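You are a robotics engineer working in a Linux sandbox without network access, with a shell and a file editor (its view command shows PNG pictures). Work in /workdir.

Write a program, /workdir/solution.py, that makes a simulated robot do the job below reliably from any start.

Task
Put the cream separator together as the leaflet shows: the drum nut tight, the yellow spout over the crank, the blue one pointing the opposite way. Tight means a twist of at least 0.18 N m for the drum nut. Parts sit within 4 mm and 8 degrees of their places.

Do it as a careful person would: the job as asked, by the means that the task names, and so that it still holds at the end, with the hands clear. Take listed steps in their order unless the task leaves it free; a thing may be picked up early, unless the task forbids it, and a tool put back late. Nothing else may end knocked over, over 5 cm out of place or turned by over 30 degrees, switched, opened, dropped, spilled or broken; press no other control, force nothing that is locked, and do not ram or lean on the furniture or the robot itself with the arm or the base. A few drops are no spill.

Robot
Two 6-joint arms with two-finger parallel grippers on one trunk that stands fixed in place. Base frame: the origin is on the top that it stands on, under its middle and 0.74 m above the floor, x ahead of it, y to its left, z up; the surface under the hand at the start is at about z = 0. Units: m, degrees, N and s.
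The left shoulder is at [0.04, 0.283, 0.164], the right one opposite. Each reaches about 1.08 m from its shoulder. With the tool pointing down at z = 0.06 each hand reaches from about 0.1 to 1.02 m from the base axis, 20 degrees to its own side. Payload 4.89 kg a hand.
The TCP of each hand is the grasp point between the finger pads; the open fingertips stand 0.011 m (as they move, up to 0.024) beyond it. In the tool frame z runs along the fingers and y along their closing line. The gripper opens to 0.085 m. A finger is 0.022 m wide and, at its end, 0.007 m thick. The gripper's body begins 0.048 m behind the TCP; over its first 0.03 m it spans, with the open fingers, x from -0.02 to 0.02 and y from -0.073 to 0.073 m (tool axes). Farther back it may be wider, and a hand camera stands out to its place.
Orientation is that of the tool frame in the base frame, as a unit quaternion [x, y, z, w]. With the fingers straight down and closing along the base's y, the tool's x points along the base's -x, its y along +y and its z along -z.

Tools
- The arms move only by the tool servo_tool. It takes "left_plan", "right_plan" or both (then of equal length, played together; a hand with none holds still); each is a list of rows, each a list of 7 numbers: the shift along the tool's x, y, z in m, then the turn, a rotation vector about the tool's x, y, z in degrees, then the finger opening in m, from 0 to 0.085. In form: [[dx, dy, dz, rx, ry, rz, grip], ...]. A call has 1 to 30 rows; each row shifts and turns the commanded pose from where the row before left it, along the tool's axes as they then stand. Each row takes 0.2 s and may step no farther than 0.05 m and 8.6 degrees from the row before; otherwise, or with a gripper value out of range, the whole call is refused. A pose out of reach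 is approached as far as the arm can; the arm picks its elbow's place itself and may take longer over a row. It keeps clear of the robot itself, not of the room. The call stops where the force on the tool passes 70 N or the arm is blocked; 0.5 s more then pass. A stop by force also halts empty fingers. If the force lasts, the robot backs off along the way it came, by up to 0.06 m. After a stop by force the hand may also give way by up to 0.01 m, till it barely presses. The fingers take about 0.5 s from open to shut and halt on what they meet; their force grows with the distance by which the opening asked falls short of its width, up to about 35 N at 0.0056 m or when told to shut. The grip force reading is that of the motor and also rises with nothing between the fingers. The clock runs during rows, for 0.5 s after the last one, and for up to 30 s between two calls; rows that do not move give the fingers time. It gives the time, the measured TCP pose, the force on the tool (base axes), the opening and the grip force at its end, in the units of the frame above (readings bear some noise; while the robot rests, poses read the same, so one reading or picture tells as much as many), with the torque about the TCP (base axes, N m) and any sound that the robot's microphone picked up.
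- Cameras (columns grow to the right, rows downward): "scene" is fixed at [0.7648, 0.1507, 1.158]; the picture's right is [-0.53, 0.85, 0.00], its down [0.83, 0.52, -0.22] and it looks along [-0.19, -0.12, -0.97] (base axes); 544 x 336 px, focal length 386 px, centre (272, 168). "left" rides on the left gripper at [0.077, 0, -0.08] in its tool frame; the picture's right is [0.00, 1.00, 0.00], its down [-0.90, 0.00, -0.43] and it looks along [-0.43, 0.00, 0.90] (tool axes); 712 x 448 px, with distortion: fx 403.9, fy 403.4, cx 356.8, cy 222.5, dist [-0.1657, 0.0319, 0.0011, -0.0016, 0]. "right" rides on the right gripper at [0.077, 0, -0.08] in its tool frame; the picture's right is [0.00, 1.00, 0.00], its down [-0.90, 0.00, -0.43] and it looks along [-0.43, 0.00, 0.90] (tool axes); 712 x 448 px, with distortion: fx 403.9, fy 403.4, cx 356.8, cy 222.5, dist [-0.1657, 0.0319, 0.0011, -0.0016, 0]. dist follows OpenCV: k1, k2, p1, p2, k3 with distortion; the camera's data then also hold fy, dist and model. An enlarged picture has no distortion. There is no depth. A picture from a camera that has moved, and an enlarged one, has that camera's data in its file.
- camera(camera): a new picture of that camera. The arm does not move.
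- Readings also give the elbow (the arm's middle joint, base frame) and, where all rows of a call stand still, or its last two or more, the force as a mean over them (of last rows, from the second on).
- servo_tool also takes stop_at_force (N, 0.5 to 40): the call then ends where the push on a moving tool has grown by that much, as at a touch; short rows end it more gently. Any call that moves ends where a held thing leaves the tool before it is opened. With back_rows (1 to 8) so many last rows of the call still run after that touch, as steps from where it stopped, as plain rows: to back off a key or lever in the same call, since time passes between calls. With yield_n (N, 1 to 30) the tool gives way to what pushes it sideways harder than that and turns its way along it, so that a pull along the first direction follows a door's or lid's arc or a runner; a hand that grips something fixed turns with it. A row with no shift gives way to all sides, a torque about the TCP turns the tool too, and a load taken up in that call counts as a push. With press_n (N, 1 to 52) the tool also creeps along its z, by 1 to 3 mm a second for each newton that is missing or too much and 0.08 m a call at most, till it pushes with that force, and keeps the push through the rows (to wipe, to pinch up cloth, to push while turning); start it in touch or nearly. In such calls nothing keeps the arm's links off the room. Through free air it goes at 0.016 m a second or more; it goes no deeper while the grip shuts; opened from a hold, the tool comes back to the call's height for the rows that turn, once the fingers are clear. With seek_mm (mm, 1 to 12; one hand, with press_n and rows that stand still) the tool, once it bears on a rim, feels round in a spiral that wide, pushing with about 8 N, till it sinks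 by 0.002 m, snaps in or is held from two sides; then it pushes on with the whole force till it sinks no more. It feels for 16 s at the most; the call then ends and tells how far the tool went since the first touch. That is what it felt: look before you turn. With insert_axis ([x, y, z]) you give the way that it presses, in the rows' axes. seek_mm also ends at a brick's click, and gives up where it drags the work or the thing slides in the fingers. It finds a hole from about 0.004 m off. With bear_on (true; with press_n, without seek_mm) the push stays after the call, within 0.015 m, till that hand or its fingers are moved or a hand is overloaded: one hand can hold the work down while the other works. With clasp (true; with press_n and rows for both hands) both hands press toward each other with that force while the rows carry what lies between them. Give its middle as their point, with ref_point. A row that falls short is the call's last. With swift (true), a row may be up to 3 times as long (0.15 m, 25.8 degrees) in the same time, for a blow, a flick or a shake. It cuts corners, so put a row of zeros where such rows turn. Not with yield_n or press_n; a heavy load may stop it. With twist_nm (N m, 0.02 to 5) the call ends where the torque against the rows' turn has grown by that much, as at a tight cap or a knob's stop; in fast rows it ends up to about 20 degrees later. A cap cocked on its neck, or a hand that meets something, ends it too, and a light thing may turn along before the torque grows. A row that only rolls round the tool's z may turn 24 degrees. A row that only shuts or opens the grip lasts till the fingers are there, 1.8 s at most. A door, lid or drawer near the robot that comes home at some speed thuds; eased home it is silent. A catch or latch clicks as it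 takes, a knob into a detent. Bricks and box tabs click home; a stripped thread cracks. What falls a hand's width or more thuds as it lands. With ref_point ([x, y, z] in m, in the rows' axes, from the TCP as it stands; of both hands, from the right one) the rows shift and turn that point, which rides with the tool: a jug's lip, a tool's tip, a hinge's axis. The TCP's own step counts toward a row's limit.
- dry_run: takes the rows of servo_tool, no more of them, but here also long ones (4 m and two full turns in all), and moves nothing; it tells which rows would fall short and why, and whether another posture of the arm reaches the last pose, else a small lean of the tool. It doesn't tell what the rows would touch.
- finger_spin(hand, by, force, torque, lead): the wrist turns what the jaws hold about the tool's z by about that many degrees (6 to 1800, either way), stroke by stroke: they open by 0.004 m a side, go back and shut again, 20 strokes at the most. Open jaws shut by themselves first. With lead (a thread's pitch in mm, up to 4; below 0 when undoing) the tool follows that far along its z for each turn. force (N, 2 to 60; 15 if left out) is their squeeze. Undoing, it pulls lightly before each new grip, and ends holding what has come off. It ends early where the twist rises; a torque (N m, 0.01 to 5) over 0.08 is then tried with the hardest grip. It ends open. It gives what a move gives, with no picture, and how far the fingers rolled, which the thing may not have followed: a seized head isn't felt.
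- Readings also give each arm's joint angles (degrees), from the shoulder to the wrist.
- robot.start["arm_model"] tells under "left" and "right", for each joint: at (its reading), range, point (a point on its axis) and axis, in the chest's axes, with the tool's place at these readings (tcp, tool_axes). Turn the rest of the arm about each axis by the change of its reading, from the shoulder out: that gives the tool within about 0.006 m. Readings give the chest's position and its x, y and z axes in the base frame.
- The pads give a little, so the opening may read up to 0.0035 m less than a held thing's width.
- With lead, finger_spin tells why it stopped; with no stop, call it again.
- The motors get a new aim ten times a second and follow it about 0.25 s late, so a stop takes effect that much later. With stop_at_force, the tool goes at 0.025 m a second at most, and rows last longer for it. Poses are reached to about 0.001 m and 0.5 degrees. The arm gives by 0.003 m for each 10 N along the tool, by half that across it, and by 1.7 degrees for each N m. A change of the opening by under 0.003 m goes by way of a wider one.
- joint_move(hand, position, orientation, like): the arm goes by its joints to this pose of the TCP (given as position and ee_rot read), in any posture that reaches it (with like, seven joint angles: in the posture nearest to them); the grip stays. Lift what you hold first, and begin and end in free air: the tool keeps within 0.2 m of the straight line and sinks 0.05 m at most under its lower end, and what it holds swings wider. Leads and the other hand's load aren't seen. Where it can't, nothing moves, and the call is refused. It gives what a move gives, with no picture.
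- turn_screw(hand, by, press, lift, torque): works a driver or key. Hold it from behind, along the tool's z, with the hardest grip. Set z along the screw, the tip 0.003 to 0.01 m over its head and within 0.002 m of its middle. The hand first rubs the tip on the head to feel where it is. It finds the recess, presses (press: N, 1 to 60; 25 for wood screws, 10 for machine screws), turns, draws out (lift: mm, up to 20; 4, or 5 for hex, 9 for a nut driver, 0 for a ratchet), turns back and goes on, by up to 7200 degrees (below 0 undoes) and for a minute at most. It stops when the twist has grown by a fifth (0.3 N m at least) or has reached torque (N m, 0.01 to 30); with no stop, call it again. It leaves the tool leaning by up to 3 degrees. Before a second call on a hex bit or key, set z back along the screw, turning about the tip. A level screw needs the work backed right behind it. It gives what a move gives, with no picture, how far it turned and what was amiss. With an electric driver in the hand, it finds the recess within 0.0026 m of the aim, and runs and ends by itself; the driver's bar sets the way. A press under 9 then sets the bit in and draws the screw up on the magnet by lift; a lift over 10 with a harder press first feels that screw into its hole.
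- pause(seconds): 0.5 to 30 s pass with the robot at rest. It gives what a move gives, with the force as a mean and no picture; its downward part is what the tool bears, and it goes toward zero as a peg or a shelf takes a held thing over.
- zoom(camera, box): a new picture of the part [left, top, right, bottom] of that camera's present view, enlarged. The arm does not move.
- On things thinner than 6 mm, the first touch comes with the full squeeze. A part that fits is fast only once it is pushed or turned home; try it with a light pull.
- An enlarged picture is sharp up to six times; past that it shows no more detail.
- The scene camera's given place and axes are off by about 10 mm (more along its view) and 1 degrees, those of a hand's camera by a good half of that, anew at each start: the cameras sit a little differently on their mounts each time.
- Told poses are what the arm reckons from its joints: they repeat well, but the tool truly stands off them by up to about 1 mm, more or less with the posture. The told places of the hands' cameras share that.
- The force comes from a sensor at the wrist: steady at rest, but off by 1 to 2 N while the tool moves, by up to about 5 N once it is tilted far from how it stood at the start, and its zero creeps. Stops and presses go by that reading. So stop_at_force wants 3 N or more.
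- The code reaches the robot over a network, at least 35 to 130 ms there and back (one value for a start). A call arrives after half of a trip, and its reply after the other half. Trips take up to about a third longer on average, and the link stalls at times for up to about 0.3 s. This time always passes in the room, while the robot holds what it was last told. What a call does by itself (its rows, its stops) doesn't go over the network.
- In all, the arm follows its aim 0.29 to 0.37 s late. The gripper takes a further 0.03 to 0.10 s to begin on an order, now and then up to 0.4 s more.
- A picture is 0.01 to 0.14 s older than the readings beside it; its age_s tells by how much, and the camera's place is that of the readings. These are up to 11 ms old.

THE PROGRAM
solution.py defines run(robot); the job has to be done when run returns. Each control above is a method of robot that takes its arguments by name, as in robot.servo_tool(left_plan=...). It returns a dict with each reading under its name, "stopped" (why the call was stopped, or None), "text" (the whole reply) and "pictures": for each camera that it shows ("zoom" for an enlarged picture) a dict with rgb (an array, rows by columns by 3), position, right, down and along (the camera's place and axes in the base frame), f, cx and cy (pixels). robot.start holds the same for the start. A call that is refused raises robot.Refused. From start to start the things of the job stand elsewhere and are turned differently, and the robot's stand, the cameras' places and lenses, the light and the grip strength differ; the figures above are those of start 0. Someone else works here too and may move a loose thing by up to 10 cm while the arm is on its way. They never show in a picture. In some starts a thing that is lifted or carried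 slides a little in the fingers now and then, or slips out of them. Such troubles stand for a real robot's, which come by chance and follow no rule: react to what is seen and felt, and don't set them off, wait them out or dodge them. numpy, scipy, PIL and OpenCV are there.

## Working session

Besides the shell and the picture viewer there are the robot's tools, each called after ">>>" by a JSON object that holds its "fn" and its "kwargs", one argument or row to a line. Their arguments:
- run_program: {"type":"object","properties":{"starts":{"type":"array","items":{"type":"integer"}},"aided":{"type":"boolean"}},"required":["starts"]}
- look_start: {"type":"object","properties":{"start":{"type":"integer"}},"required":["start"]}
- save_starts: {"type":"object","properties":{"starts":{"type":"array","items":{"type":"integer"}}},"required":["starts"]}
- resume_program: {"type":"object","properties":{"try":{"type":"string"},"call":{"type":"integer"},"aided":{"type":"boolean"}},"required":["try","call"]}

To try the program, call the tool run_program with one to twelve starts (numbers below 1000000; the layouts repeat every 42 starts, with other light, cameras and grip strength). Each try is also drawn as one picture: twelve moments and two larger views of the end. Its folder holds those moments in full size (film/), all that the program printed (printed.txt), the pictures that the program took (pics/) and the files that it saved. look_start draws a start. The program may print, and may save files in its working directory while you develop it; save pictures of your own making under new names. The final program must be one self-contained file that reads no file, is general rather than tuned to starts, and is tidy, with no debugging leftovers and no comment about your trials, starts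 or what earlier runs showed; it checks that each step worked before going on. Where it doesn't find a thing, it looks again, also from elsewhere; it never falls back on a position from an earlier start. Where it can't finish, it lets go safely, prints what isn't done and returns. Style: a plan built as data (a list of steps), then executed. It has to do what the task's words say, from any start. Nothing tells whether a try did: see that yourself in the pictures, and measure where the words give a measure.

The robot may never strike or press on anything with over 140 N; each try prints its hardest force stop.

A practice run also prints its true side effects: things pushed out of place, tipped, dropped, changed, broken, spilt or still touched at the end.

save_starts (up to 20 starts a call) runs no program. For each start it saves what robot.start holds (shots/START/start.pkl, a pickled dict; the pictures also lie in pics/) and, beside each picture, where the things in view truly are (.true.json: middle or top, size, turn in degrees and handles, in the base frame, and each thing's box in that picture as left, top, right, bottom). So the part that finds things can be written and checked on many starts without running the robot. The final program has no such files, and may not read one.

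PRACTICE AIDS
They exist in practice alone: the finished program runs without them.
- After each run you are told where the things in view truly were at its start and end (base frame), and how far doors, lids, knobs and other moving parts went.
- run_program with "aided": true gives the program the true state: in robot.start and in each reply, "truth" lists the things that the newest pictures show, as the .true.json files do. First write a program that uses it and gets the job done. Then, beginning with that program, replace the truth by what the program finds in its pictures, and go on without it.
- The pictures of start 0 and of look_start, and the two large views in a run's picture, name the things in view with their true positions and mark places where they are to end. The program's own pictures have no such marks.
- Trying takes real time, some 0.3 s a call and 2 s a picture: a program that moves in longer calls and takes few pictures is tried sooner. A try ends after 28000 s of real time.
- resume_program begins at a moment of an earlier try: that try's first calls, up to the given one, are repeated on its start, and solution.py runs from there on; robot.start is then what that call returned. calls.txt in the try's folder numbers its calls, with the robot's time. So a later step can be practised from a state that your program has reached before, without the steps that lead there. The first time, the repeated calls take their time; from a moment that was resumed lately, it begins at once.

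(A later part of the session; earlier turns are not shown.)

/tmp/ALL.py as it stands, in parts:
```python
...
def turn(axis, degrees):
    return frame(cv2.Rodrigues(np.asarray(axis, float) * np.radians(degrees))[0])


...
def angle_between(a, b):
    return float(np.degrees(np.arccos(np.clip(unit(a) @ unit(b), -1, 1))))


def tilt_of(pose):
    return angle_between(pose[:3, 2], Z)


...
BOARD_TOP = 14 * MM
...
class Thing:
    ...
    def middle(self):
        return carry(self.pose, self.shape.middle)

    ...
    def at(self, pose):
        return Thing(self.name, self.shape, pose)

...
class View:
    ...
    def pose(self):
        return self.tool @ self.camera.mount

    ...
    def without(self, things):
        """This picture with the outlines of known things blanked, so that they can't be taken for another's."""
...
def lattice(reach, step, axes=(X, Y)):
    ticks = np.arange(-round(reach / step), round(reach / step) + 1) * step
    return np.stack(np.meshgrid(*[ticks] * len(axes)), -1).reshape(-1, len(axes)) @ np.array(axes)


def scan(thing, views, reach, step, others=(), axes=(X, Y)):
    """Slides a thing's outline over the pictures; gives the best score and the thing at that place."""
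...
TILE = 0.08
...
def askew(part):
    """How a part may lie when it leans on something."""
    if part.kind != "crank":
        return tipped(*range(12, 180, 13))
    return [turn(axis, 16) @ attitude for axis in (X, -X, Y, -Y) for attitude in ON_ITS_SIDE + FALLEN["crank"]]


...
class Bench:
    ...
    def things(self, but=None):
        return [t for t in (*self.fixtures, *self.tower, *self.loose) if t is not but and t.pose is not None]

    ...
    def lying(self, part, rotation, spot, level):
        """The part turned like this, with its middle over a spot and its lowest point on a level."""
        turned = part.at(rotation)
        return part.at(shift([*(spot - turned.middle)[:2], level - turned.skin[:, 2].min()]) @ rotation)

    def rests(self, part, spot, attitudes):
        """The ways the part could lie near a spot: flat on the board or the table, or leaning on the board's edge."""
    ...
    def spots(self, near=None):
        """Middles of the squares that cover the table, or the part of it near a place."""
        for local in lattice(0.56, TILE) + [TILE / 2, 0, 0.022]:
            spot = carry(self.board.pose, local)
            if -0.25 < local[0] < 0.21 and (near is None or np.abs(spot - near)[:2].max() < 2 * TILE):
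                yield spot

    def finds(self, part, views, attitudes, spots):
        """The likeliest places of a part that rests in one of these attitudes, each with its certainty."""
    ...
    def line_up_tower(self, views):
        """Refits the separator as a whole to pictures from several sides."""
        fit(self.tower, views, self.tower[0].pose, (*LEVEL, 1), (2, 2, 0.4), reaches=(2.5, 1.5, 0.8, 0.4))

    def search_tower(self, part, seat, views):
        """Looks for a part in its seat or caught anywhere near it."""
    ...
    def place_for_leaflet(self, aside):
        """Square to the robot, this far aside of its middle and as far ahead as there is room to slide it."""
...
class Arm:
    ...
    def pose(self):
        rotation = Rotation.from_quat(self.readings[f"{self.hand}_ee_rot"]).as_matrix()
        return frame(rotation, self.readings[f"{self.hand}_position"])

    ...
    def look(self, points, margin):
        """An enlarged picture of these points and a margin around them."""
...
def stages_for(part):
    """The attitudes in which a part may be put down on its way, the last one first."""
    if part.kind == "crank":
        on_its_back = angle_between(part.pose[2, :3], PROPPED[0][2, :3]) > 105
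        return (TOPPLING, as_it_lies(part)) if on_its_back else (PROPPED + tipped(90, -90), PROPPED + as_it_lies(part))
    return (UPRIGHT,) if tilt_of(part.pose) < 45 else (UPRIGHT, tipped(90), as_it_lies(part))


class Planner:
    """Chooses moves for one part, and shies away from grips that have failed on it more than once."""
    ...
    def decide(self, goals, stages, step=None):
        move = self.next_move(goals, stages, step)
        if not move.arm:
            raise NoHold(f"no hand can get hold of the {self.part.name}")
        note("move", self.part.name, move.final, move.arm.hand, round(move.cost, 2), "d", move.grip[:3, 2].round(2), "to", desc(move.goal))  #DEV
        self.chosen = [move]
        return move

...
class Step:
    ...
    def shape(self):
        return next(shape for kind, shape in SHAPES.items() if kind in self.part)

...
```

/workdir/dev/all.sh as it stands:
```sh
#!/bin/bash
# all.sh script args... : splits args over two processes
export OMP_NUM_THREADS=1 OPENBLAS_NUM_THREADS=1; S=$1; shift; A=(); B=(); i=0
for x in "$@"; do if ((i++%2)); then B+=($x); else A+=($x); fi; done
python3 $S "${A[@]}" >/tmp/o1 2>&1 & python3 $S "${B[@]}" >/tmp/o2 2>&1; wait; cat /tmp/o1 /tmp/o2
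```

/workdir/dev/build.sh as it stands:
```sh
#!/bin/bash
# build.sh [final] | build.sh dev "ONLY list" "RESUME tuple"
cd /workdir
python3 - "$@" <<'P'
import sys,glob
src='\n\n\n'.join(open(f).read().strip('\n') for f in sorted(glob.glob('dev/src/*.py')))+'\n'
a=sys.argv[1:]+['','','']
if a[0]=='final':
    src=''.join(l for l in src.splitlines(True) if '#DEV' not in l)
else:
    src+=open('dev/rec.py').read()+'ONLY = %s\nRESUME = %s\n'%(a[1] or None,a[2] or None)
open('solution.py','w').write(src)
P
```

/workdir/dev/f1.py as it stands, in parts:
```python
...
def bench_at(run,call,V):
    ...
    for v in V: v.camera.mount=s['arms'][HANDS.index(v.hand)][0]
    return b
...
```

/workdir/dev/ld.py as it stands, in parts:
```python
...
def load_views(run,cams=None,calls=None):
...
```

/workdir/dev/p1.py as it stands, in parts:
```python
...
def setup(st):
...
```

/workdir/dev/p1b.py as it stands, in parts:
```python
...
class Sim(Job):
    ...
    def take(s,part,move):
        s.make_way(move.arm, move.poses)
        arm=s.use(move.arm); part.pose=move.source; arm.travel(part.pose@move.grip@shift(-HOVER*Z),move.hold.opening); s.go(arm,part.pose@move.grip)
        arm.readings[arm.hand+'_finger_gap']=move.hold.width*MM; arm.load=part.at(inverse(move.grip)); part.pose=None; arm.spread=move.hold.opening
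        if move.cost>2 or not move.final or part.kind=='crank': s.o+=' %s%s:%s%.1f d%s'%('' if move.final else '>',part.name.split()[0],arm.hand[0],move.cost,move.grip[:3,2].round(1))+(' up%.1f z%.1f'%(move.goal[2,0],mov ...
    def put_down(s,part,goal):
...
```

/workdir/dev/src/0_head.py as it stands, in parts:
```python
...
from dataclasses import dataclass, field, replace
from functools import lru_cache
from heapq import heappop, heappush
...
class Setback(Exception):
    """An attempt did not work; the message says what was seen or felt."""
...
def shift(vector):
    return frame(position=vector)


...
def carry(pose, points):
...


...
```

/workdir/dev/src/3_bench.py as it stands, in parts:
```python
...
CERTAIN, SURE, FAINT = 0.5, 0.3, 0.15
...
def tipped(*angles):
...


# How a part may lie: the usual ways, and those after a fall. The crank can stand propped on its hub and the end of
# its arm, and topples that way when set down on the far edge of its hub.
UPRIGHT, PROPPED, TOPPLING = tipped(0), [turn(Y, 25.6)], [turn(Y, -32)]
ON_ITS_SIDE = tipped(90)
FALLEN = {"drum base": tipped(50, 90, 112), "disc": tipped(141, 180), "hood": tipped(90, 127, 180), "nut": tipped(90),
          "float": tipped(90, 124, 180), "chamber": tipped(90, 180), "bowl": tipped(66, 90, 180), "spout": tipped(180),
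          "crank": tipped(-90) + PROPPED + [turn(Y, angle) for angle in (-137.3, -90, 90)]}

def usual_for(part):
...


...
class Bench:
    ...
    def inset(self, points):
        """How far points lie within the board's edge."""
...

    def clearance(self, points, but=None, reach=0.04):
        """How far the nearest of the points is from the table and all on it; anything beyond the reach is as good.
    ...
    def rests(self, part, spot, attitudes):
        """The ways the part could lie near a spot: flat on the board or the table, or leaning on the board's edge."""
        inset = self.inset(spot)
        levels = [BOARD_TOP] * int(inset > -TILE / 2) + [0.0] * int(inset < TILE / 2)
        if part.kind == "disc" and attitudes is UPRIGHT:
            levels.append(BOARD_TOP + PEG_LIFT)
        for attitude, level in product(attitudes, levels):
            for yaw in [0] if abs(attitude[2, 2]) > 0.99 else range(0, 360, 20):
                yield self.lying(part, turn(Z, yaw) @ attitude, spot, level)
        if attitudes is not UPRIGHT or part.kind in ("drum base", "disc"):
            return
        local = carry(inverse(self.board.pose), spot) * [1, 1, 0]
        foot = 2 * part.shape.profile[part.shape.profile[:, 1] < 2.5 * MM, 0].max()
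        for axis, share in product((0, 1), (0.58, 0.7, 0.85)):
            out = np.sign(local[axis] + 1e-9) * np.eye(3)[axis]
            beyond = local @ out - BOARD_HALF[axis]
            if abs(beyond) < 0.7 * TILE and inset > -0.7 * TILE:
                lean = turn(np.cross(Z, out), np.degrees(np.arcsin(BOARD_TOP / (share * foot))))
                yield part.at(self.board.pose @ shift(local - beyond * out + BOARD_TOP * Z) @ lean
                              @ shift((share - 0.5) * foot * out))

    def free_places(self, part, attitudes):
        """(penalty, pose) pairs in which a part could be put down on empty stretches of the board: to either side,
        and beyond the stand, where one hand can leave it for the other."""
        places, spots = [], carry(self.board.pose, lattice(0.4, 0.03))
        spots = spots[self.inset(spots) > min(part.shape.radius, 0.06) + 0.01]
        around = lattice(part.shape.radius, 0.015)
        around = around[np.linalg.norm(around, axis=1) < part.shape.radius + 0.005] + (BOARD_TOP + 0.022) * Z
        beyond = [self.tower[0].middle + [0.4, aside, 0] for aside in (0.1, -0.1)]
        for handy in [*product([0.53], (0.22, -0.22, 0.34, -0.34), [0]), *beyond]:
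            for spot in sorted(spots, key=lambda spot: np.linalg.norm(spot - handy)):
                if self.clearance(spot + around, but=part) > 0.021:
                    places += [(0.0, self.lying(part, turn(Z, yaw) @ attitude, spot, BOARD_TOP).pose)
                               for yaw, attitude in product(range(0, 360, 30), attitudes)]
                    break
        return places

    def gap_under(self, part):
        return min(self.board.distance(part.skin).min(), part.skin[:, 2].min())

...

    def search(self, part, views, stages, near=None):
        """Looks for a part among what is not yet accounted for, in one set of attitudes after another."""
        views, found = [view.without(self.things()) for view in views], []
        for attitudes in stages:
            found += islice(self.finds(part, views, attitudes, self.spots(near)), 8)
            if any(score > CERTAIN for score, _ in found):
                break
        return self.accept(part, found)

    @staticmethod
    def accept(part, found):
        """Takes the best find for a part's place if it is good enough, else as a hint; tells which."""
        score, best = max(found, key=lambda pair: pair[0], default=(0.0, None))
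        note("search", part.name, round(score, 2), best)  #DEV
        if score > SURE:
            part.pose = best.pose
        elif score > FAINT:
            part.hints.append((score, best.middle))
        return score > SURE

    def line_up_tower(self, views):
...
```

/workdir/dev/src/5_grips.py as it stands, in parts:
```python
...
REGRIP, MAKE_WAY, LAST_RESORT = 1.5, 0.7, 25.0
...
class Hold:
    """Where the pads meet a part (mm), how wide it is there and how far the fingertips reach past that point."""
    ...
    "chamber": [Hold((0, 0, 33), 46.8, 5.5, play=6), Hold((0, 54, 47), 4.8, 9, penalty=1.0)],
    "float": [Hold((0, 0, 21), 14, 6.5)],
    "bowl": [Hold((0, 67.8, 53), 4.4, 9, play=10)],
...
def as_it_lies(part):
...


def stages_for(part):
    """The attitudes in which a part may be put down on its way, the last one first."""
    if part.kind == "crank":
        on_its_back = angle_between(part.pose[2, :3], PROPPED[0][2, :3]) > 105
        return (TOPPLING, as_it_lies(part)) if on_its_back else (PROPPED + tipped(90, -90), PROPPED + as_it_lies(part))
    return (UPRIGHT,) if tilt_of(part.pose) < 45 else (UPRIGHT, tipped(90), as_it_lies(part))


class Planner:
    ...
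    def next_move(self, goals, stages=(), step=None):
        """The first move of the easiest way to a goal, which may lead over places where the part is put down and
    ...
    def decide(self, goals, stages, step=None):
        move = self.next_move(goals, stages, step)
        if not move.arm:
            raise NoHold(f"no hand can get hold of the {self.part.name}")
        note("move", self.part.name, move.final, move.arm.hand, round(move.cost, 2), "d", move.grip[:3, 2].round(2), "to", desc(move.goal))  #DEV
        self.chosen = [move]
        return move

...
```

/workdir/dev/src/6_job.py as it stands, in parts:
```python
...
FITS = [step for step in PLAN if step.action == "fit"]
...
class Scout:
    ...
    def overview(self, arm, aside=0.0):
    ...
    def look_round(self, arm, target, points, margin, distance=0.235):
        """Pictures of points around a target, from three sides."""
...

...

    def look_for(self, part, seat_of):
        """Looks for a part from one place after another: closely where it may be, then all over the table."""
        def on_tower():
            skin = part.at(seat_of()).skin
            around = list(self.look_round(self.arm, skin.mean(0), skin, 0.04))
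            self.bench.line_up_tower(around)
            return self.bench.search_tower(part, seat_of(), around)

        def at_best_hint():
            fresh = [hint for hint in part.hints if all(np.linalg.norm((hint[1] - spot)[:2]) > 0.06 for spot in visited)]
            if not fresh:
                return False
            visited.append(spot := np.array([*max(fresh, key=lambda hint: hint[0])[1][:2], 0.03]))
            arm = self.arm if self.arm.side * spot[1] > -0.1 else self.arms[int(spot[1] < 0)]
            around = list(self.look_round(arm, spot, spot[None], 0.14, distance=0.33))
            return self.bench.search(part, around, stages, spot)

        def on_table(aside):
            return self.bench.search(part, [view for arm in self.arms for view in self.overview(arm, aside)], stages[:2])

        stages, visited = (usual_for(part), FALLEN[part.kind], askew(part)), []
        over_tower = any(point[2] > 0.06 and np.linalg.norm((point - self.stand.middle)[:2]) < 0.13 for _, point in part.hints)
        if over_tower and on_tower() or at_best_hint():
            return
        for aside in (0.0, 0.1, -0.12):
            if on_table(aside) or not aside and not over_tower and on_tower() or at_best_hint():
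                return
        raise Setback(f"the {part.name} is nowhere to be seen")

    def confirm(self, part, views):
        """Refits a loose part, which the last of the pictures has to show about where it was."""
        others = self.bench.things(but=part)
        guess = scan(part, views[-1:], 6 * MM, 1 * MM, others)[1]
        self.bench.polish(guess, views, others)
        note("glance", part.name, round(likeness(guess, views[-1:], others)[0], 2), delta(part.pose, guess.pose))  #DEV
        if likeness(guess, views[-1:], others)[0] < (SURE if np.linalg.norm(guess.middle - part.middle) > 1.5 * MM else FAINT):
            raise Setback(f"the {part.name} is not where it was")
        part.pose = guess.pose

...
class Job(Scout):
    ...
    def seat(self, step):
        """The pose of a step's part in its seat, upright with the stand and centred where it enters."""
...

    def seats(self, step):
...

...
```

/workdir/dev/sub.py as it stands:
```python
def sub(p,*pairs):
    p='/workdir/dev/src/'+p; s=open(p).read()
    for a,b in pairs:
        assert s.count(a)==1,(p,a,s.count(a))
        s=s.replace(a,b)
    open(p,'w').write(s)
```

View /tmp/a.png

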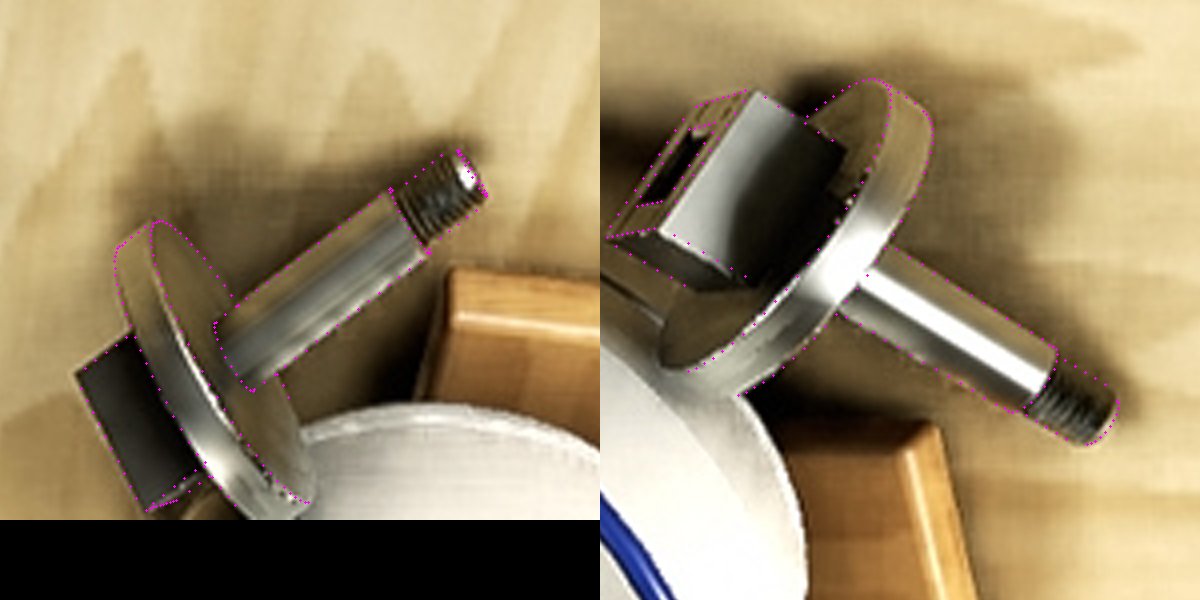

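```bash
cd /workdir; python3 - <<'E'
exec(open('dev/sub.py').read())
sub('3_bench.py',
('''# How a part may lie: the usual ways, and those after a fall. The crank can stand propped on its hub and the end of
# its arm, and topples that way when set down on the far edge of its hub.
UPRIGHT, PROPPED, TOPPLING = tipped(0), [turn(Y, 25.6)], [turn(Y, -32)]
ON_ITS_SIDE = tipped(90)
FALLEN = {"drum base": tipped(50, 90, 112), "disc": tipped(141, 180), "hood": tipped(90, 127, 180), "nut": tipped(90),
''','''# How a part may lie: the usual ways, and those after a fall. The crank can stand propped on its hub and the end of
# its arm. A part that is let go on an edge of its foot topples onto that foot.
UPRIGHT, ON_ITS_SIDE, PROPPED = tipped(0), tipped(90), [turn(Y, 25.6)]
TOPPLING = [turn(Y, angle) for angle in (-62, -48, -32, 32, 48, 62)]
FALLEN = {"drum base": tipped(50, 90) + [turn(X, 112) @ turn(Z, roll) for roll in (0, 30, 60)],
          "disc": tipped(141, 180), "hood": tipped(90, 127, 180), "nut": tipped(90),
'''),
('''            for yaw in [0] if abs(attitude[2, 2]) > 0.99 else range(0, 360, 20):''',
'''            for yaw in [0] if abs(attitude[2, 2]) > 0.99 else range(0, 360, 12 if attitudes is FALLEN[part.kind] else 20):'''),
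('''    def search(self, part, views, stages, near=None):''','''    def search(self, part, views, stages, near=None, enough=SURE):'''),
('''                break
        return self.accept(part, found)

    @staticmethod
    def accept(part, found):
        """Takes the best find for a part's place if it is good enough, else as a hint; tells which."""
''','''                break
        return self.accept(part, found, enough)

    @staticmethod
    def accept(part, found, enough=SURE):
        """Takes the best find for a part's place if it is good enough, and tells so; else the finds are hints."""
'''),
('''        if score > SURE:
            part.pose = best.pose
        elif score > FAINT:
            part.hints.append((score, best.middle))
        return score > SURE
''','''        if score > enough:
            part.pose = best.pose
        else:
            part.hints += [(promise, guess.middle) for promise, guess in found if promise > FAINT]
        return score > enough
'''))
sub('6_job.py',
('''            return self.bench.search(part, [view for arm in self.arms for view in self.overview(arm, aside)], stages[:2])
''','''            views = [view for arm in self.arms for view in self.overview(arm, aside)]
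            return self.bench.search(part, views, stages[:2], enough=CERTAIN)
'''),
('''            if on_table(aside) or not aside and not over_tower and on_tower() or at_best_hint():
                return
''','''            if on_table(aside) or any(at_best_hint() for _ in range(3)) or not (aside or over_tower) and on_tower():
                return
'''))
sub('5_grips.py',
('''    if part.kind == "crank":
        on_its_back = angle_between(part.pose[2, :3], PROPPED[0][2, :3]) > 105
        return (TOPPLING, as_it_lies(part)) if on_its_back else (PROPPED + tipped(90, -90), PROPPED + as_it_lies(part))
    return (UPRIGHT,) if tilt_of(part.pose) < 45 else (UPRIGHT, tipped(90), as_it_lies(part))
''','''    if part.kind == "crank":
        return PROPPED + tipped(90, -90), PROPPED + as_it_lies(part)
    return (UPRIGHT,) if tilt_of(part.pose) < 45 else (UPRIGHT, as_it_lies(part))
'''),
('''        move = self.next_move(goals, stages, step)
        if not move.arm:
''','''        """The next move. If a part lies overturned and has no way to its seat, it is set down to topple upright."""
        move = self.next_move(goals, stages, step)
        if not move.arm and step and tilt_of(self.part.pose) > 45:
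            places = [(tilt_of(pose) / 15, pose) for _, pose in self.bench.free_places(self.part, TOPPLING)]
            move = replace(self.next_move(places, stages[-1:]), final=False)
        if not move.arm:
'''))
E
dev/build.sh dev; ls dev/*.py | tr '\n' ' '; cat dev/p2.py | head -40; (OMP_NUM_THREADS=1 python3 dev/f1.py 026_start47:94:100:drum_base > /tmp/o1 2>&1 &); cat > /tmp/t.py <<'E'
exec(open('/workdir/dev/f1.py').read().split("if __name__")[0])
N=[]
V,_,_,L=load_views('026_start47',calls=range(75,88)); b=bench_at('026_start47',V[-1].call,V); part=next(t for t in b.loose if t.name=='drum base'); part.pose=None; t0=time.time()
b.search(part,V,(usual_for(part),FALLEN[part.kind]),enough=CERTAIN); print([(round(s,2),p.round(2)) for s,p in part.hints],time.time()-t0)
E
OMP_NUM_THREADS=1 python3 /tmp/t.py; cat /tmp/o1
```

```text
dev/c1.py dev/c2.py dev/c3.py dev/c4.py dev/cal0.py dev/cal1.py dev/cal2.py dev/e1.py dev/e2.py dev/e3.py dev/e4.py dev/e5.py dev/f1.py dev/g1.py dev/g2.py dev/g3.py dev/g4.py dev/g5.py dev/geo.py dev/ld.py dev/lib0.py dev/m.py dev/mont.py dev/near.py dev/p1.py dev/p1b.py dev/p2.py dev/p3.py dev/p4.py dev/rec.py dev/replay.py dev/s0.py dev/s1.py dev/sh1.py dev/sl.py dev/sub.py dev/t1.py dev/t2.py dev/t3.py dev/t4.py dev/t5.py dev/t6.py dev/t7.py dev/t8.py dev/t9.py dev/t_kin.py dev/tr.py dev/v.py dev/v2.py dev/v3.py dev/x1.py exec(open('/workdir/dev/p1.py').read().split("if __name__")[0])
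for st in range(20):
    job=setup(st); o=''
    for nm,p in job.parts.items():
        if p.pose is None: o+=' %s?'%nm; continue
        if nm=='crank': continue
        arm=job.arms[int(p.pose[1,3]<0)]
        res=[]
        for lean in (0,20,40):
            best=9
            for _,pose in alike(p,p.pose):
                for sg in (1,-1):
                    t=pose@HOLDS[p.kind][0].grip(0,sg*lean,0); q=arm.kinematics.solve(t)
                    if q is not None: best=min(best,arm.brush(q))
            res.append(round(best*1000))
        if res[0]>0: o+=' %s%s'%(nm.split()[0] if p.kind!='disc' else nm,res)
    b=lambda a,P:round(a.brush(a.kinematics.solve(P))*1000)
    print(st,'leaf',job.bench.leaflet.pose[:2,3],'park',[b(a,shift([0.45,0.52*a.side,0.40])@DOWN) for a in job.arms],'far',[b(a,shift([0.62,0.25*a.side,0.39])@DOWN) for a in job.arms],o)
[(np.float64(0.15), array([ 0.52, -0.28,  0.05])), (np.float64(0.24), array([0.28, 0.12, 0.04])), (np.float64(0.26), array([0.32, 0.64, 0.04]))] 215.65131855010986
026_start47:94:100:drum_base 3 0.13 (array([0.32, 0.49, 0.04]), 47) true ([0.325, 0.468, 0.02], 112) 32s
```

```bash
cd /workdir; cat > /tmp/t.py <<'E'
exec(open('/workdir/dev/f1.py').read().split("if __name__")[0])
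N=[]
V,_,_,L=load_views('026_start47',calls=range(94,101)); b=bench_at('026_start47',V[-1].call,V); part=next(t for t in b.loose if t.name=='drum base'); part.pose=None
others=b.things(); W=[v.without(others) for v in V]
v=V[-1]; ray=v.pose[:3,:3]@np.append((np.array(v.rgb.shape[1::-1])/2-v.centre)/v.focal,1); near=v.pose[:3,3]+ray*(0.03-v.pose[2,3])/ray[2]; print(near,[s[:2].round(2).tolist() for s in b.spots(near)])
G=sorted([scan(g,W,TILE/2,part.shape.radius/18,others) for sp in b.spots(near) for g in b.rests(part,sp,FALLEN['drum base'])],key=lambda p:-p[0])
print([(round(float(s),2),(g.middle[:2]*1000).round().astype(int).tolist(),round(tilt_of(g.pose))) for s,g in G[:12]])
print([(round(float(s),2),g.middle.round(3)) for s,g in islice(b.finds(part,W,FALLEN['drum base'],b.spots(near)),8)])
E
python3 /tmp/t.py
```

```text
[0.32 0.64 0.03] [[0.32, 0.53], [0.4, 0.53], [0.48, 0.53], [0.32, 0.61], [0.4, 0.61], [0.48, 0.61]]
[(0.19, [314, 490], 50), (0.19, [312, 490], 50), (0.18, [314, 490], 50), (0.16, [307, 490], 50), (0.15, [322, 490], 90), (0.14, [319, 490], 90), (0.14, [516, 490], 90), (0.14, [317, 490], 50), (0.14, [511, 490], 90), (0.14, [484, 612], 112), (0.13, [362, 490], 112), (0.13, [317, 490], 112)]
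[(0.12, array([0.32, 0.49, 0.04])), (0.13, array([0.32, 0.48, 0.04])), (0.09, array([0.31, 0.49, 0.04])), (0.11, array([0.31, 0.49, 0.04])), (0.0, array([0.32, 0.48, 0.03]))]
```

```bash
cd /workdir; python3 - <<'E'
import re
p='dev/src/6_job.py'; s=open(p).read()
a=s.index('    def look_for(self'); b=s.index('    def confirm(self')
s=s[:a]+'''    def look_for(self, part, seat_of):
        """Looks for a part closely where it may be, then over the whole table, at last closely patch by patch."""
        def on_tower():
            skin = part.at(seat_of()).skin
            around = list(self.look_round(self.arm, skin.mean(0), skin, 0.04))
            self.bench.line_up_tower(around)
            return self.bench.search_tower(part, seat_of(), around)

        def near(point):
            visited.append(spot := np.array([*point[:2], 0.03]))
            arm = self.arm if self.arm.side * spot[1] > -0.1 else self.arms[int(spot[1] < 0)]
            around = list(self.look_round(arm, spot, spot[None], 0.14, distance=0.33))
            return self.bench.search(part, around, stages, spot)

        def at_best_hint():
            fresh = [hint for hint in part.hints if all(np.linalg.norm((hint[1] - spot)[:2]) > 0.06 for spot in visited)]
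            return bool(fresh) and near(max(fresh, key=lambda hint: hint[0])[1])

        def on_table():
            views = [view for arm in self.arms for view in self.overview(arm)]
            return self.bench.search(part, views, stages[:2], enough=CERTAIN)

        stages, visited = (usual_for(part), FALLEN[part.kind], askew(part)), []
        likeliest = max(part.hints, key=lambda hint: hint[0], default=(0, self.bench.board.middle))[1]
        patches = carry(self.bench.board.pose, list(product((-0.14, 0.08), np.linspace(-0.44, 0.44, 5), [0])))
        over_tower = likeliest[2] > 0.06 and np.linalg.norm((likeliest - self.stand.middle)[:2]) < 0.13
        looks = [at_best_hint, on_table, at_best_hint, at_best_hint]
        looks = [on_tower, *looks] if over_tower else [*looks, on_tower]
        looks += [partial(near, patch) for patch in sorted(patches, key=lambda patch: np.linalg.norm(patch - likeliest))]
        if not any(look() for look in looks):
            raise Setback(f"the {part.name} is nowhere to be seen")

'''+s[b:]
open(p,'w').write(s)
exec(open('dev/sub.py').read())
sub('0_head.py',('from functools import lru_cache','from functools import lru_cache, partial'))
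E
dev/build.sh dev
cat > dev/p5.py <<'E'
# offline: overturned parts at their own step. args layout:part:tilt
exec(open('/workdir/dev/p1.py').read().split("if __name__")[0])
N=[]
def note(*a): N.append(a)
for a in sys.argv[1:]:
    st,name,ax,tilt=a.split(':'); name=name.replace('_',' '); job=setup(int(st)); b=job.bench; b.leaflet.pose=b.place_for_leaflet(0.0); t0=time.time()
    for step in FITS:
        if step.part==name: break
        p=job.parts[step.part]; p.pose=job.seat(step); b.loose.remove(p); b.tower.append(p)
    p=job.parts[name]; rng=np.random.default_rng(int(st)); places=b.free_places(p,[turn(dict(x=X,y=Y)[ax],float(tilt))]); p.pose=shift([*rng.uniform(-.005,.005,2),0])@places[rng.integers(48)][1]
    pl=Planner(job.arms,b,p); o=a; ok=False
    for _ in range(5):
        try: m=pl.decide(job.seats(step),stages_for(p),step)
        except NoHold: o+=' NOHOLD'; break
        o+=' %s%.1f d%s'%(m.arm.hand[0],m.cost,(m.source@m.grip)[:3,2].round(1))
        if m.final: ok=True; break
        p.pose=m.goal; t=tilt_of(p.pose); o+='>t%.0f'%t
        if any(abs(t-k)<1 for k in (32,48,62)): p.pose=b.lying(p,turn(Z,30)@(PROPPED[0] if name=='crank' else np.eye(4)),p.middle,BOARD_TOP).pose
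    print('OK  ' if ok else 'FAIL',o,'%.0fs'%(time.time()-t0),flush=True)
E
timeout 570 dev/all.sh dev/p5.py 7:disc_4:x:180 7:disc_2:x:141 2:hood:x:180 2:hood:x:127 5:float:x:180 5:float:x:124 4:drum_base:x:112 4:drum_base:x:50 1:yellow_spout:x:180 8:blue_spout:x:180 6:nut:x:90 3:hood:x:90 9:bowl:x:66 9:chamber:x:90 1:crank:y:-137.3 4:crank:y:-90; cat /tmp/o1 /tmp/o2 | wc -l
```

```text
OK   7:disc_4:x:180 l6.2 d[ 0.5  0.6 -0.6]>t62 l0.7 d[ 0.  0. -1.] 23s
OK   2:hood:x:180 l7.2 d[ 0.8  0.1 -0.6]>t62 l0.1 d[ 0. -0. -1.] 30s
FAIL 5:float:x:180 NOHOLD 2s
OK   4:drum_base:x:112 l3.8 d[ 0.4 -0.  -0.9]>t0 l0.1 d[ 0.  0. -1.] 2s
OK   1:yellow_spout:x:180 r6.7 d[-0.4 -0.3 -0.9]>t48 r0.4 d[ 0.  0. -1.] 26s
OK   6:nut:x:90 r4.4 d[ 0.2  0.  -1. ]>t32 r0.2 d[ 0.  0. -1.] 21s
OK   9:bowl:x:66 l0.9 d[-0.3 -0.7 -0.7] 0s
OK   1:crank:y:-137.3 l28.6 d[ 0.6 -0.2 -0.8] 121s
OK   7:disc_2:x:141 l4.2 d[-0.8 -0.  -0.6]>t48 l0.7 d[ 0. -0. -1.] 23s
OK   2:hood:x:127 r4.9 d[ 0.4 -0.3 -0.9]>t48 r0.1 d[ 0. -0. -1.] 25s
FAIL 5:float:x:124 NOHOLD 3s
OK   4:drum_base:x:50 l0.7 d[ 0.8 -0.  -0.6] 1s
Traceback (most recent call last):
  File "/workdir/dev/p5.py", line 10, in <module>
    p=job.parts[name]; rng=np.random.default_rng(int(st)); places=b.free_places(p,[turn(dict(x=X,y=Y)[ax],float(tilt))]); p.pose=shift([*rng.uniform(-.005,.005,2),0])@places[rng.integers(48)][1]
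                                                                                                                                                                       ~~~~~~^^^^^^^^^^^^^^^^^^
IndexError: list index out of range
17
```

```bash
cd /workdir; python3 - <<'E'
exec(open('dev/sub.py').read())
sub('5_grips.py',
('''    "float": [Hold((0, 0, 21), 14, 6.5)],''','''    "float": [Hold((0, 0, 21), 14, 6.5), Hold((0, 0, 6), 38, 4, penalty=1.0)],'''),
('''        if not move.arm and step and tilt_of(self.part.pose) > 45:''','''        if step and move.cost > LAST_RESORT and tilt_of(self.part.pose) > 45:'''),
('''            move = replace(self.next_move(places, stages[-1:]), final=False)''','''            move = min(move, replace(self.next_move(places, stages[-1:]), final=False))'''))
E
dev/build.sh dev; sed -i 's/places\[rng.integers(48)\]/places[rng.integers(min(48,len(places)))]/' dev/p5.py
timeout 570 dev/all.sh dev/p5.py 5:float:x:180 5:float:x:124 3:float:x:124 3:float:x:90 2:blue_spout:x:180 3:hood:x:90 9:chamber:x:90 1:crank:y:-137.3 4:crank:y:-90 6:crank:y:90; cat /tmp/o1 /tmp/o2 | wc -l
```

```text
OK   5:float:x:180 r7.0 d[ 0.7  0.3 -0.6]>t62 r0.5 d[ 0. -0. -1.] 17s
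OK   3:float:x:124 l4.1 d[ 0.5 -0.3 -0.8]>t32 l0.1 d[ 0. -0. -1.] 11s
Traceback (most recent call last):
  File "/workdir/dev/p5.py", line 10, in <module>
    p=job.parts[name]; rng=np.random.default_rng(int(st)); places=b.free_places(p,[turn(dict(x=X,y=Y)[ax],float(tilt))]); p.pose=shift([*rng.uniform(-.005,.005,2),0])@places[rng.integers(min(48,len(places)))][1]
                                                                                                                                                                              ~~~~~~~~~~~~^^^^^^^^^^^^^^^^^^^^^
  File "numpy/random/_generator.pyx", line 677, in numpy.random._generator.Generator.integers
  File "numpy/random/_bounded_integers.pyx", line 1334, in numpy.random._bounded_integers._rand_int64
ValueError: high <= 0
OK   5:float:x:124 r4.1 d[ 0.5  0.3 -0.8]>t32 r0.5 d[ 0. -0. -1.] 14s
OK   3:float:x:90 l2.3 d[ 0.6 -0.3 -0.8] 0s
OK   3:hood:x:90 l1.3 d[ 0.7 -0.4 -0.6] 0s
OK   1:crank:y:-137.3 l3.9 d[ 0.4  0.2 -0.9]>t32 l4.7 d[-0.2 -0.1 -1. ]>t26 r2.8 d[-0.2  0.4 -0.9] 137s
OK   6:crank:y:90 r6.7 d[ 0.   0.2 -1. ]>t26 l4.8 d[-0.4 -0.7 -0.6] 27s
14
```

```bash
cd /workdir; python3 - <<'E'
p='dev/src/3_bench.py'; s=open(p).read()
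a=s.index('        places, spots = [], carry(self.board.pose, lattice(0.4, 0.03))'); b=s.index('    def gap_under')
s=s[:a]+'''        places, spots, core = [], carry(self.board.pose, lattice(0.4, 0.03)), min(part.shape.radius, 0.06)
        around = lattice(core, 0.015)
        around = around[np.linalg.norm(around, axis=1) < core + 0.005] + (BOARD_TOP + 0.022) * Z
        spots = [spot for spot in spots[self.inset(spots) > core + 0.01] if self.clearance(spot + around, part) > 0.021]
        beyond = [self.tower[0].middle + [0.4, aside, 0] for aside in (0.1, -0.1)]
        for handy in [*product([0.53], (0.22, -0.22, 0.34, -0.34), [0]), *beyond]:
            for spot in sorted(spots, key=lambda spot: np.linalg.norm(spot - handy)):
                laid = [self.lying(part, turn(Z, yaw) @ attitude, spot, BOARD_TOP)
                        for yaw, attitude in product(range(0, 360, 30), attitudes)]
                if laid := [guess for guess in laid if self.clearance(guess.skin + 0.012 * Z, part) > 0.011]:
                    places += [(0.0, guess.pose) for guess in laid]
                    break
        return places

'''+s[b:]
open(p,'w').write(s)
E
dev/build.sh dev; cat > /tmp/t.py <<'E'
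exec(open('/workdir/dev/p1.py').read().split("if __name__")[0])
for st in range(0,20,2):
    job=setup(st); b=job.bench; o=''; t0=time.time()
    for step in FITS:
        p=job.parts[step.part]
        if p.pose is None: continue
        if 'disc' not in p.name: o+=' %s %d'%(p.name[:6],len(b.free_places(p,usual_for(p))))
        p.pose=job.seat(step); b.loose.remove(p); b.tower.append(p)
    print(st,o,'%.1fs'%(time.time()-t0))
E
python3 /tmp/t.py; timeout 400 dev/all.sh dev/p5.py 2:blue_spout:x:180 4:crank:y:-90 9:chamber:x:90 8:blue_spout:x:180
```

```text
0  drum b 72 hood 72 nut 72 blue s 42 yellow 49 chambe 72 float 72 bowl 72 crank 72 0.7s
2  drum b 72 hood 72 nut 72 blue s 41 yellow 49 chambe 72 float 72 bowl 72 crank 72 0.7s
4  drum b 72 hood 72 nut 72 blue s 55 yellow 57 chambe 72 float 72 bowl 72 crank 72 0.7s
6  drum b 72 hood 72 nut 72 blue s 46 yellow 49 chambe 72 float 72 bowl 72 crank 72 0.7s
8  drum b 72 hood 72 nut 72 blue s 33 yellow 46 chambe 72 float 72 bowl 72 crank 72 0.7s
10  drum b 72 hood 72 nut 72 blue s 43 yellow 43 chambe 72 float 72 bowl 72 crank 72 0.7s
12  drum b 72 hood 72 nut 72 blue s 34 yellow 36 chambe 72 float 72 bowl 72 crank 72 0.7s
14  drum b 72 hood 72 nut 72 blue s 46 yellow 55 chambe 72 float 72 bowl 72 crank 72 0.7s
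16  drum b 72 hood 72 nut 72 blue s 34 yellow 43 chambe 72 float 72 bowl 72 crank 72 0.7s
18  drum b 72 hood 72 nut 72 blue s 40 yellow 39 chambe 72 float 72 bowl 72 crank 72 0.7s
OK   2:blue_spout:x:180 l8.2 d[ 0.1  0.2 -1. ]>t180 l6.0 d[ 0.4  0.3 -0.9]>t48 l0.5 d[ 0.  0. -1.] 48s
FAIL 9:chamber:x:90 NOHOLD 3s
OK   4:crank:y:-90 r8.5 d[-0.3 -0.8 -0.6]>t26 r4.2 d[ 0.   0.8 -0.6] 84s
OK   8:blue_spout:x:180 l8.9 d[-0. -0. -1.]>t180 l6.0 d[ 0.3 -0.4 -0.9]>t48 l0.9 d[ 0.  0. -1.] 42s
```

```bash
cd /workdir; dev/all.sh dev/p1b.py 0 5 12 8 1 3 | cut -c1-230; dev/build.sh dev
```

```text
0 yaw 89  LEAF(0.33,0.00) >crank:r6.8 d[-0.  -1.  -0.2] up0.0 z0.0 LEAF(0.33,-0.04) crank:l4.1 d[-0.  -0.6 -0.8] up-0.4 z0.9 crank:l3.2 d[-0.5  0.  -0.9] up1.0 z0.0 LEAF(0.31,-0.12) 35s
12 yaw 90  LEAF(0.36,0.00) >crank:l4.3 d[-0.  -1.  -0.2] up0.0 z0.0 LEAF(0.37,-0.04) crank:l2.5 d[-0.  -0.6 -0.8] up-0.4 z0.9 crank:l3.3 d[-0.5  0.  -0.9] up1.0 z0.0 LEAF(0.34,0.00) 60s
1 yaw -90  LEAF(0.32,0.00) LEAF(0.32,0.04) crank:r3.3 d[-0.  -0.9 -0.3] up-0.4 z0.9 crank:r2.4 d[-0.  0. -1.] up1.0 z0.0 LEAF(0.31,-0.14) 21s
5 yaw -9  LEAF(0.32,0.00) >crank:l4.0 d[-0.  -1.  -0.2] up0.0 z0.0 crank:l2.3 d[-0.  -0.6 -0.8] up-0.4 z0.9 crank:l4.2 d[ 0.   0.8 -0.6] up1.0 z0.0 LEAF(0.29,0.05) 29s
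8 yaw -2  LEAF(0.31,0.00) LEAF(0.32,0.04) crank:r4.9 d[-0.  -0.9 -0.5] up1.0 z0.0 LEAF(0.28,-0.10) 19s
3 yaw 89  LEAF(0.37,0.00) LEAF(0.37,-0.08) crank:l3.3 d[-0.  -0.9 -0.5] up-0.4 z0.9 crank:l2.5 d[-0.  0. -1.] up1.0 z0.0 LEAF(0.34,0.10) 16s
```

>>> {"fn": "run_program", "kwargs": {
  "starts": [20,21,22,23]
}}

```text
start 20: the program ran to its end; ended at 1369 s after 467 calls; force stops 0; side effects: none; picture: runs/027_start20/film.png
truly, at the start (base frame, m): separator stand middle [0.531, -0.038, 0.071], turned 89.0 degrees; drum base middle [0.46, 0.138, 0.055], turned 28.0 degrees; cone disc middle [0.648, 0.094, 0.028], turned 89.0 degrees; cone disc middle [0.649, 0.174, 0.028], turned 89.0 degrees; cone disc middle [0.65, 0.254, 0.028], turned 89.0 degrees; cone disc middle [0.651, 0.334, 0.028], turned 89.0 degrees; drum hood middle [0.734, 0.098, 0.036], turned 108.0 degrees; skim milk spout middle [0.469, -0.244, 0.033], turned -91.0 degrees; cream spout middle [0.568, -0.34, 0.033], turned 89.0 degrees; float chamber middle [0.676, -0.16, 0.042], turned 178.0 degrees; milk float middle [0.625, -0.477, 0.014], turned -148.0 degrees; separator milk bowl middle [0.522, 0.363, 0.046], turned -175.0 degrees; separator crank middle [0.677, -0.042, 0.023], turned 89.0 degrees; drum nut middle [0.722, -0.482, 0.007], turned -89.0 degrees; separator board middle [0.571, -0.04, 0.019], turned 89.0 degrees
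truly, at the end (base frame, m): separator stand middle [0.531, -0.038, 0.071], turned 89.0 degrees; drum base middle [0.531, -0.04, 0.154], turned -3.0 degrees; cone disc middle [0.531, -0.039, 0.161], turned 56.0 degrees; cone disc middle [0.531, -0.039, 0.156], turned 67.0 degrees; cone disc middle [0.531, -0.039, 0.147], turned 57.0 degrees; cone disc middle [0.531, -0.039, 0.151], turned 57.0 degrees; drum hood middle [0.531, -0.039, 0.16], turned 94.0 degrees; skim milk spout middle [0.53, -0.076, 0.133], turned -90.0 degrees; cream spout middle [0.531, -0.006, 0.165], turned 89.0 degrees; float chamber middle [0.531, -0.041, 0.206], turned -163.0 degrees; separator milk bowl middle [0.532, -0.04, 0.26], turned 147.0 degrees; separator crank middle [0.533, 0.046, 0.09], turned 89.0 degrees; cream separator leaflet middle [0.265, 0.016, 0.133], turned 84.0 degrees
Setback: the crank left the fingers.
Setback: the crank doesn't show in its seat.
Setback: the crank left the fingers.
Setback: the crank left the fingers.
Setback: the crank left the fingers.
The cream separator is put together.
REAL 2617 s, in calls 2016 s

start 21: the program ran to its end; ended at 960 s after 357 calls; force stops 0; side effects: none; picture: runs/027_start21/film.png
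truly, at the start (base frame, m): separator stand middle [0.454, -0.078, 0.071], turned 6.0 degrees; drum base middle [0.679, 0.122, 0.055], turned -139.0 degrees; cone disc middle [0.594, 0.065, 0.028], turned 91.0 degrees; cone disc middle [0.592, 0.145, 0.028], turned 91.0 degrees; cone disc middle [0.59, 0.225, 0.028], turned 91.0 degrees; cone disc middle [0.589, 0.305, 0.028], turned 91.0 degrees; drum hood middle [0.508, 0.067, 0.036], turned 171.0 degrees; skim milk spout middle [0.426, -0.278, 0.033], turned -89.0 degrees; cream spout middle [0.528, -0.371, 0.033], turned 91.0 degrees; float chamber middle [0.61, -0.229, 0.042], turned 91.0 degrees; milk float middle [0.689, -0.387, 0.028], turned 92.0 degrees; separator milk bowl middle [0.35, 0.306, 0.043], turned 170.0 degrees; separator crank middle [0.628, -0.07, 0.023], turned 91.0 degrees; drum nut middle [0.68, -0.533, 0.007], turned 51.0 degrees; separator board middle [0.522, -0.071, 0.019], turned 91.0 degrees; cream separator leaflet middle [0.191, -0.116, 0.133], turned 91.0 degrees
truly, at the end (base frame, m): separator stand middle [0.454, -0.078, 0.071], turned 5.0 degrees; drum base middle [0.453, -0.078, 0.154], turned -175.0 degrees; cone disc middle [0.453, -0.079, 0.147], turned 83.0 degrees; cone disc middle [0.453, -0.079, 0.151], turned 57.0 degrees; cone disc middle [0.453, -0.079, 0.16], turned 57.0 degrees; cone disc middle [0.453, -0.079, 0.156], turned 57.0 degrees; drum hood middle [0.452, -0.079, 0.16], turned 154.0 degrees; skim milk spout middle [0.418, -0.08, 0.133], turned -174.0 degrees; cream spout middle [0.488, -0.073, 0.165], turned 6.0 degrees; float chamber middle [0.453, -0.077, 0.206], turned 107.0 degrees; separator milk bowl middle [0.452, -0.077, 0.26], turned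 163.0 degrees; separator crank middle [0.538, -0.071, 0.09], turned 5.0 degrees; cream separator leaflet middle [0.188, -0.115, 0.133], turned 91.0 degrees
Setback: the fingers closed to 0 mm on the bowl.
Setback: the fingers closed to 0 mm on the bowl.
Setback: the crank doesn't show in its seat.
The cream separator is put together.
REAL 1909 s, in calls 1651 s

start 22: the program ran to its end; ended at 930 s after 314 calls; force stops 0; side effects: none; picture: runs/027_start22/film.png
truly, at the start (base frame, m): separator stand middle [0.423, -0.039, 0.071], turned -74.0 degrees; drum base middle [0.487, 0.149, 0.055], turned 64.0 degrees; cone disc middle [0.595, 0.085, 0.028], turned 90.0 degrees; cone disc middle [0.595, 0.165, 0.028], turned 90.0 degrees; cone disc middle [0.595, 0.245, 0.028], turned 90.0 degrees; cone disc middle [0.595, 0.325, 0.028], turned 90.0 degrees; drum hood middle [0.395, 0.115, 0.036], turned 90.0 degrees; skim milk spout middle [0.42, -0.255, 0.033], turned -90.0 degrees; cream spout middle [0.52, -0.35, 0.033], turned 90.0 degrees; float chamber middle [0.622, -0.16, 0.042], turned -166.0 degrees; milk float middle [0.699, -0.387, 0.021], turned 15.0 degrees; separator milk bowl middle [0.449, 0.291, 0.046], turned 180.0 degrees; separator crank middle [0.626, -0.051, 0.023], turned 90.0 degrees; drum nut middle [0.593, -0.493, 0.007], turned -8.0 degrees; separator board middle [0.52, -0.05, 0.019], turned 90.0 degrees
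truly, at the end (base frame, m): separator stand middle [0.423, -0.039, 0.071], turned -74.0 degrees; drum base middle [0.423, -0.037, 0.154], turned 16.0 degrees; cone disc middle [0.422, -0.037, 0.161], turned 81.0 degrees; cone disc middle [0.423, -0.037, 0.156], turned 69.0 degrees; cone disc middle [0.423, -0.037, 0.151], turned 58.0 degrees; cone disc middle [0.423, -0.037, 0.147], turned 58.0 degrees; drum hood middle [0.423, -0.037, 0.16], turned 106.0 degrees; skim milk spout middle [0.414, -0.002, 0.133], turned 106.0 degrees; cream spout middle [0.432, -0.068, 0.165], turned -74.0 degrees; float chamber middle [0.424, -0.036, 0.206], turned -140.0 degrees; separator milk bowl middle [0.424, -0.037, 0.26], turned 144.0 degrees; separator crank middle [0.447, -0.119, 0.09], turned -74.0 degrees; cream separator leaflet middle [0.19, 0.009, 0.133], turned 93.0 degrees
Setback: the hood is not where it was.
Setback: the crank doesn't show in its seat.
The cream separator is put together.
REAL 1841 s, in calls 1571 s

start 23: the program ran to its end; ended at 1025 s after 381 calls; force stops 0; side effects: none; picture: runs/027_start23/film.png
truly, at the start (base frame, m): separator stand middle [0.487, 0.073, 0.071], turned 90.0 degrees; drum base middle [0.534, 0.514, 0.041], turned 87.0 degrees; cone disc middle [0.602, 0.206, 0.028], turned 90.0 degrees; cone disc middle [0.602, 0.286, 0.028], turned 90.0 degrees; cone disc middle [0.603, 0.366, 0.028], turned 90.0 degrees; cone disc middle [0.603, 0.446, 0.028], turned 90.0 degrees; drum hood middle [0.379, 0.208, 0.036], turned -163.0 degrees; skim milk spout middle [0.427, -0.134, 0.033], turned -90.0 degrees; cream spout middle [0.527, -0.229, 0.033], turned 90.0 degrees; float chamber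 middle [0.612, -0.089, 0.042], turned 90.0 degrees; milk float middle [0.58, -0.4, 0.014], turned -105.0 degrees; separator milk bowl middle [0.377, 0.412, 0.046], turned -142.0 degrees; separator crank middle [0.633, 0.07, 0.023], turned 90.0 degrees; drum nut middle [0.636, 0.003, 0.021], turned -88.0 degrees; separator board middle [0.527, 0.071, 0.019], turned 90.0 degrees; cream separator leaflet middle [0.186, -0.024, 0.133], turned 98.0 degrees
truly, at the end (base frame, m): separator stand middle [0.487, 0.073, 0.071], turned 90.0 degrees; drum base middle [0.487, 0.071, 0.154], turned -2.0 degrees; cone disc middle [0.487, 0.07, 0.156], turned 144.0 degrees; cone disc middle [0.487, 0.07, 0.16], turned 77.0 degrees; cone disc middle [0.487, 0.07, 0.147], turned 44.0 degrees; cone disc middle [0.487, 0.07, 0.151], turned 44.0 degrees; drum hood middle [0.487, 0.071, 0.16], turned 171.0 degrees; skim milk spout middle [0.487, 0.035, 0.133], turned -90.0 degrees; cream spout middle [0.488, 0.104, 0.165], turned 90.0 degrees; float chamber middle [0.488, 0.07, 0.206], turned 110.0 degrees; separator milk bowl middle [0.487, 0.071, 0.26], turned 157.0 degrees; separator crank middle [0.487, 0.156, 0.09], turned 90.0 degrees; drum nut middle [0.487, 0.071, 0.189], turned -61.0 degrees; cream separator leaflet middle [0.182, -0.025, 0.133], turned 98.0 degrees
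Setback: the drum base is not where it was.
Setback: the disc 3 left the fingers.
Setback: the crank left the fingers.
Setback: the crank left the fingers.
The cream separator is put together.
REAL 2014 s, in calls 1679 s
```

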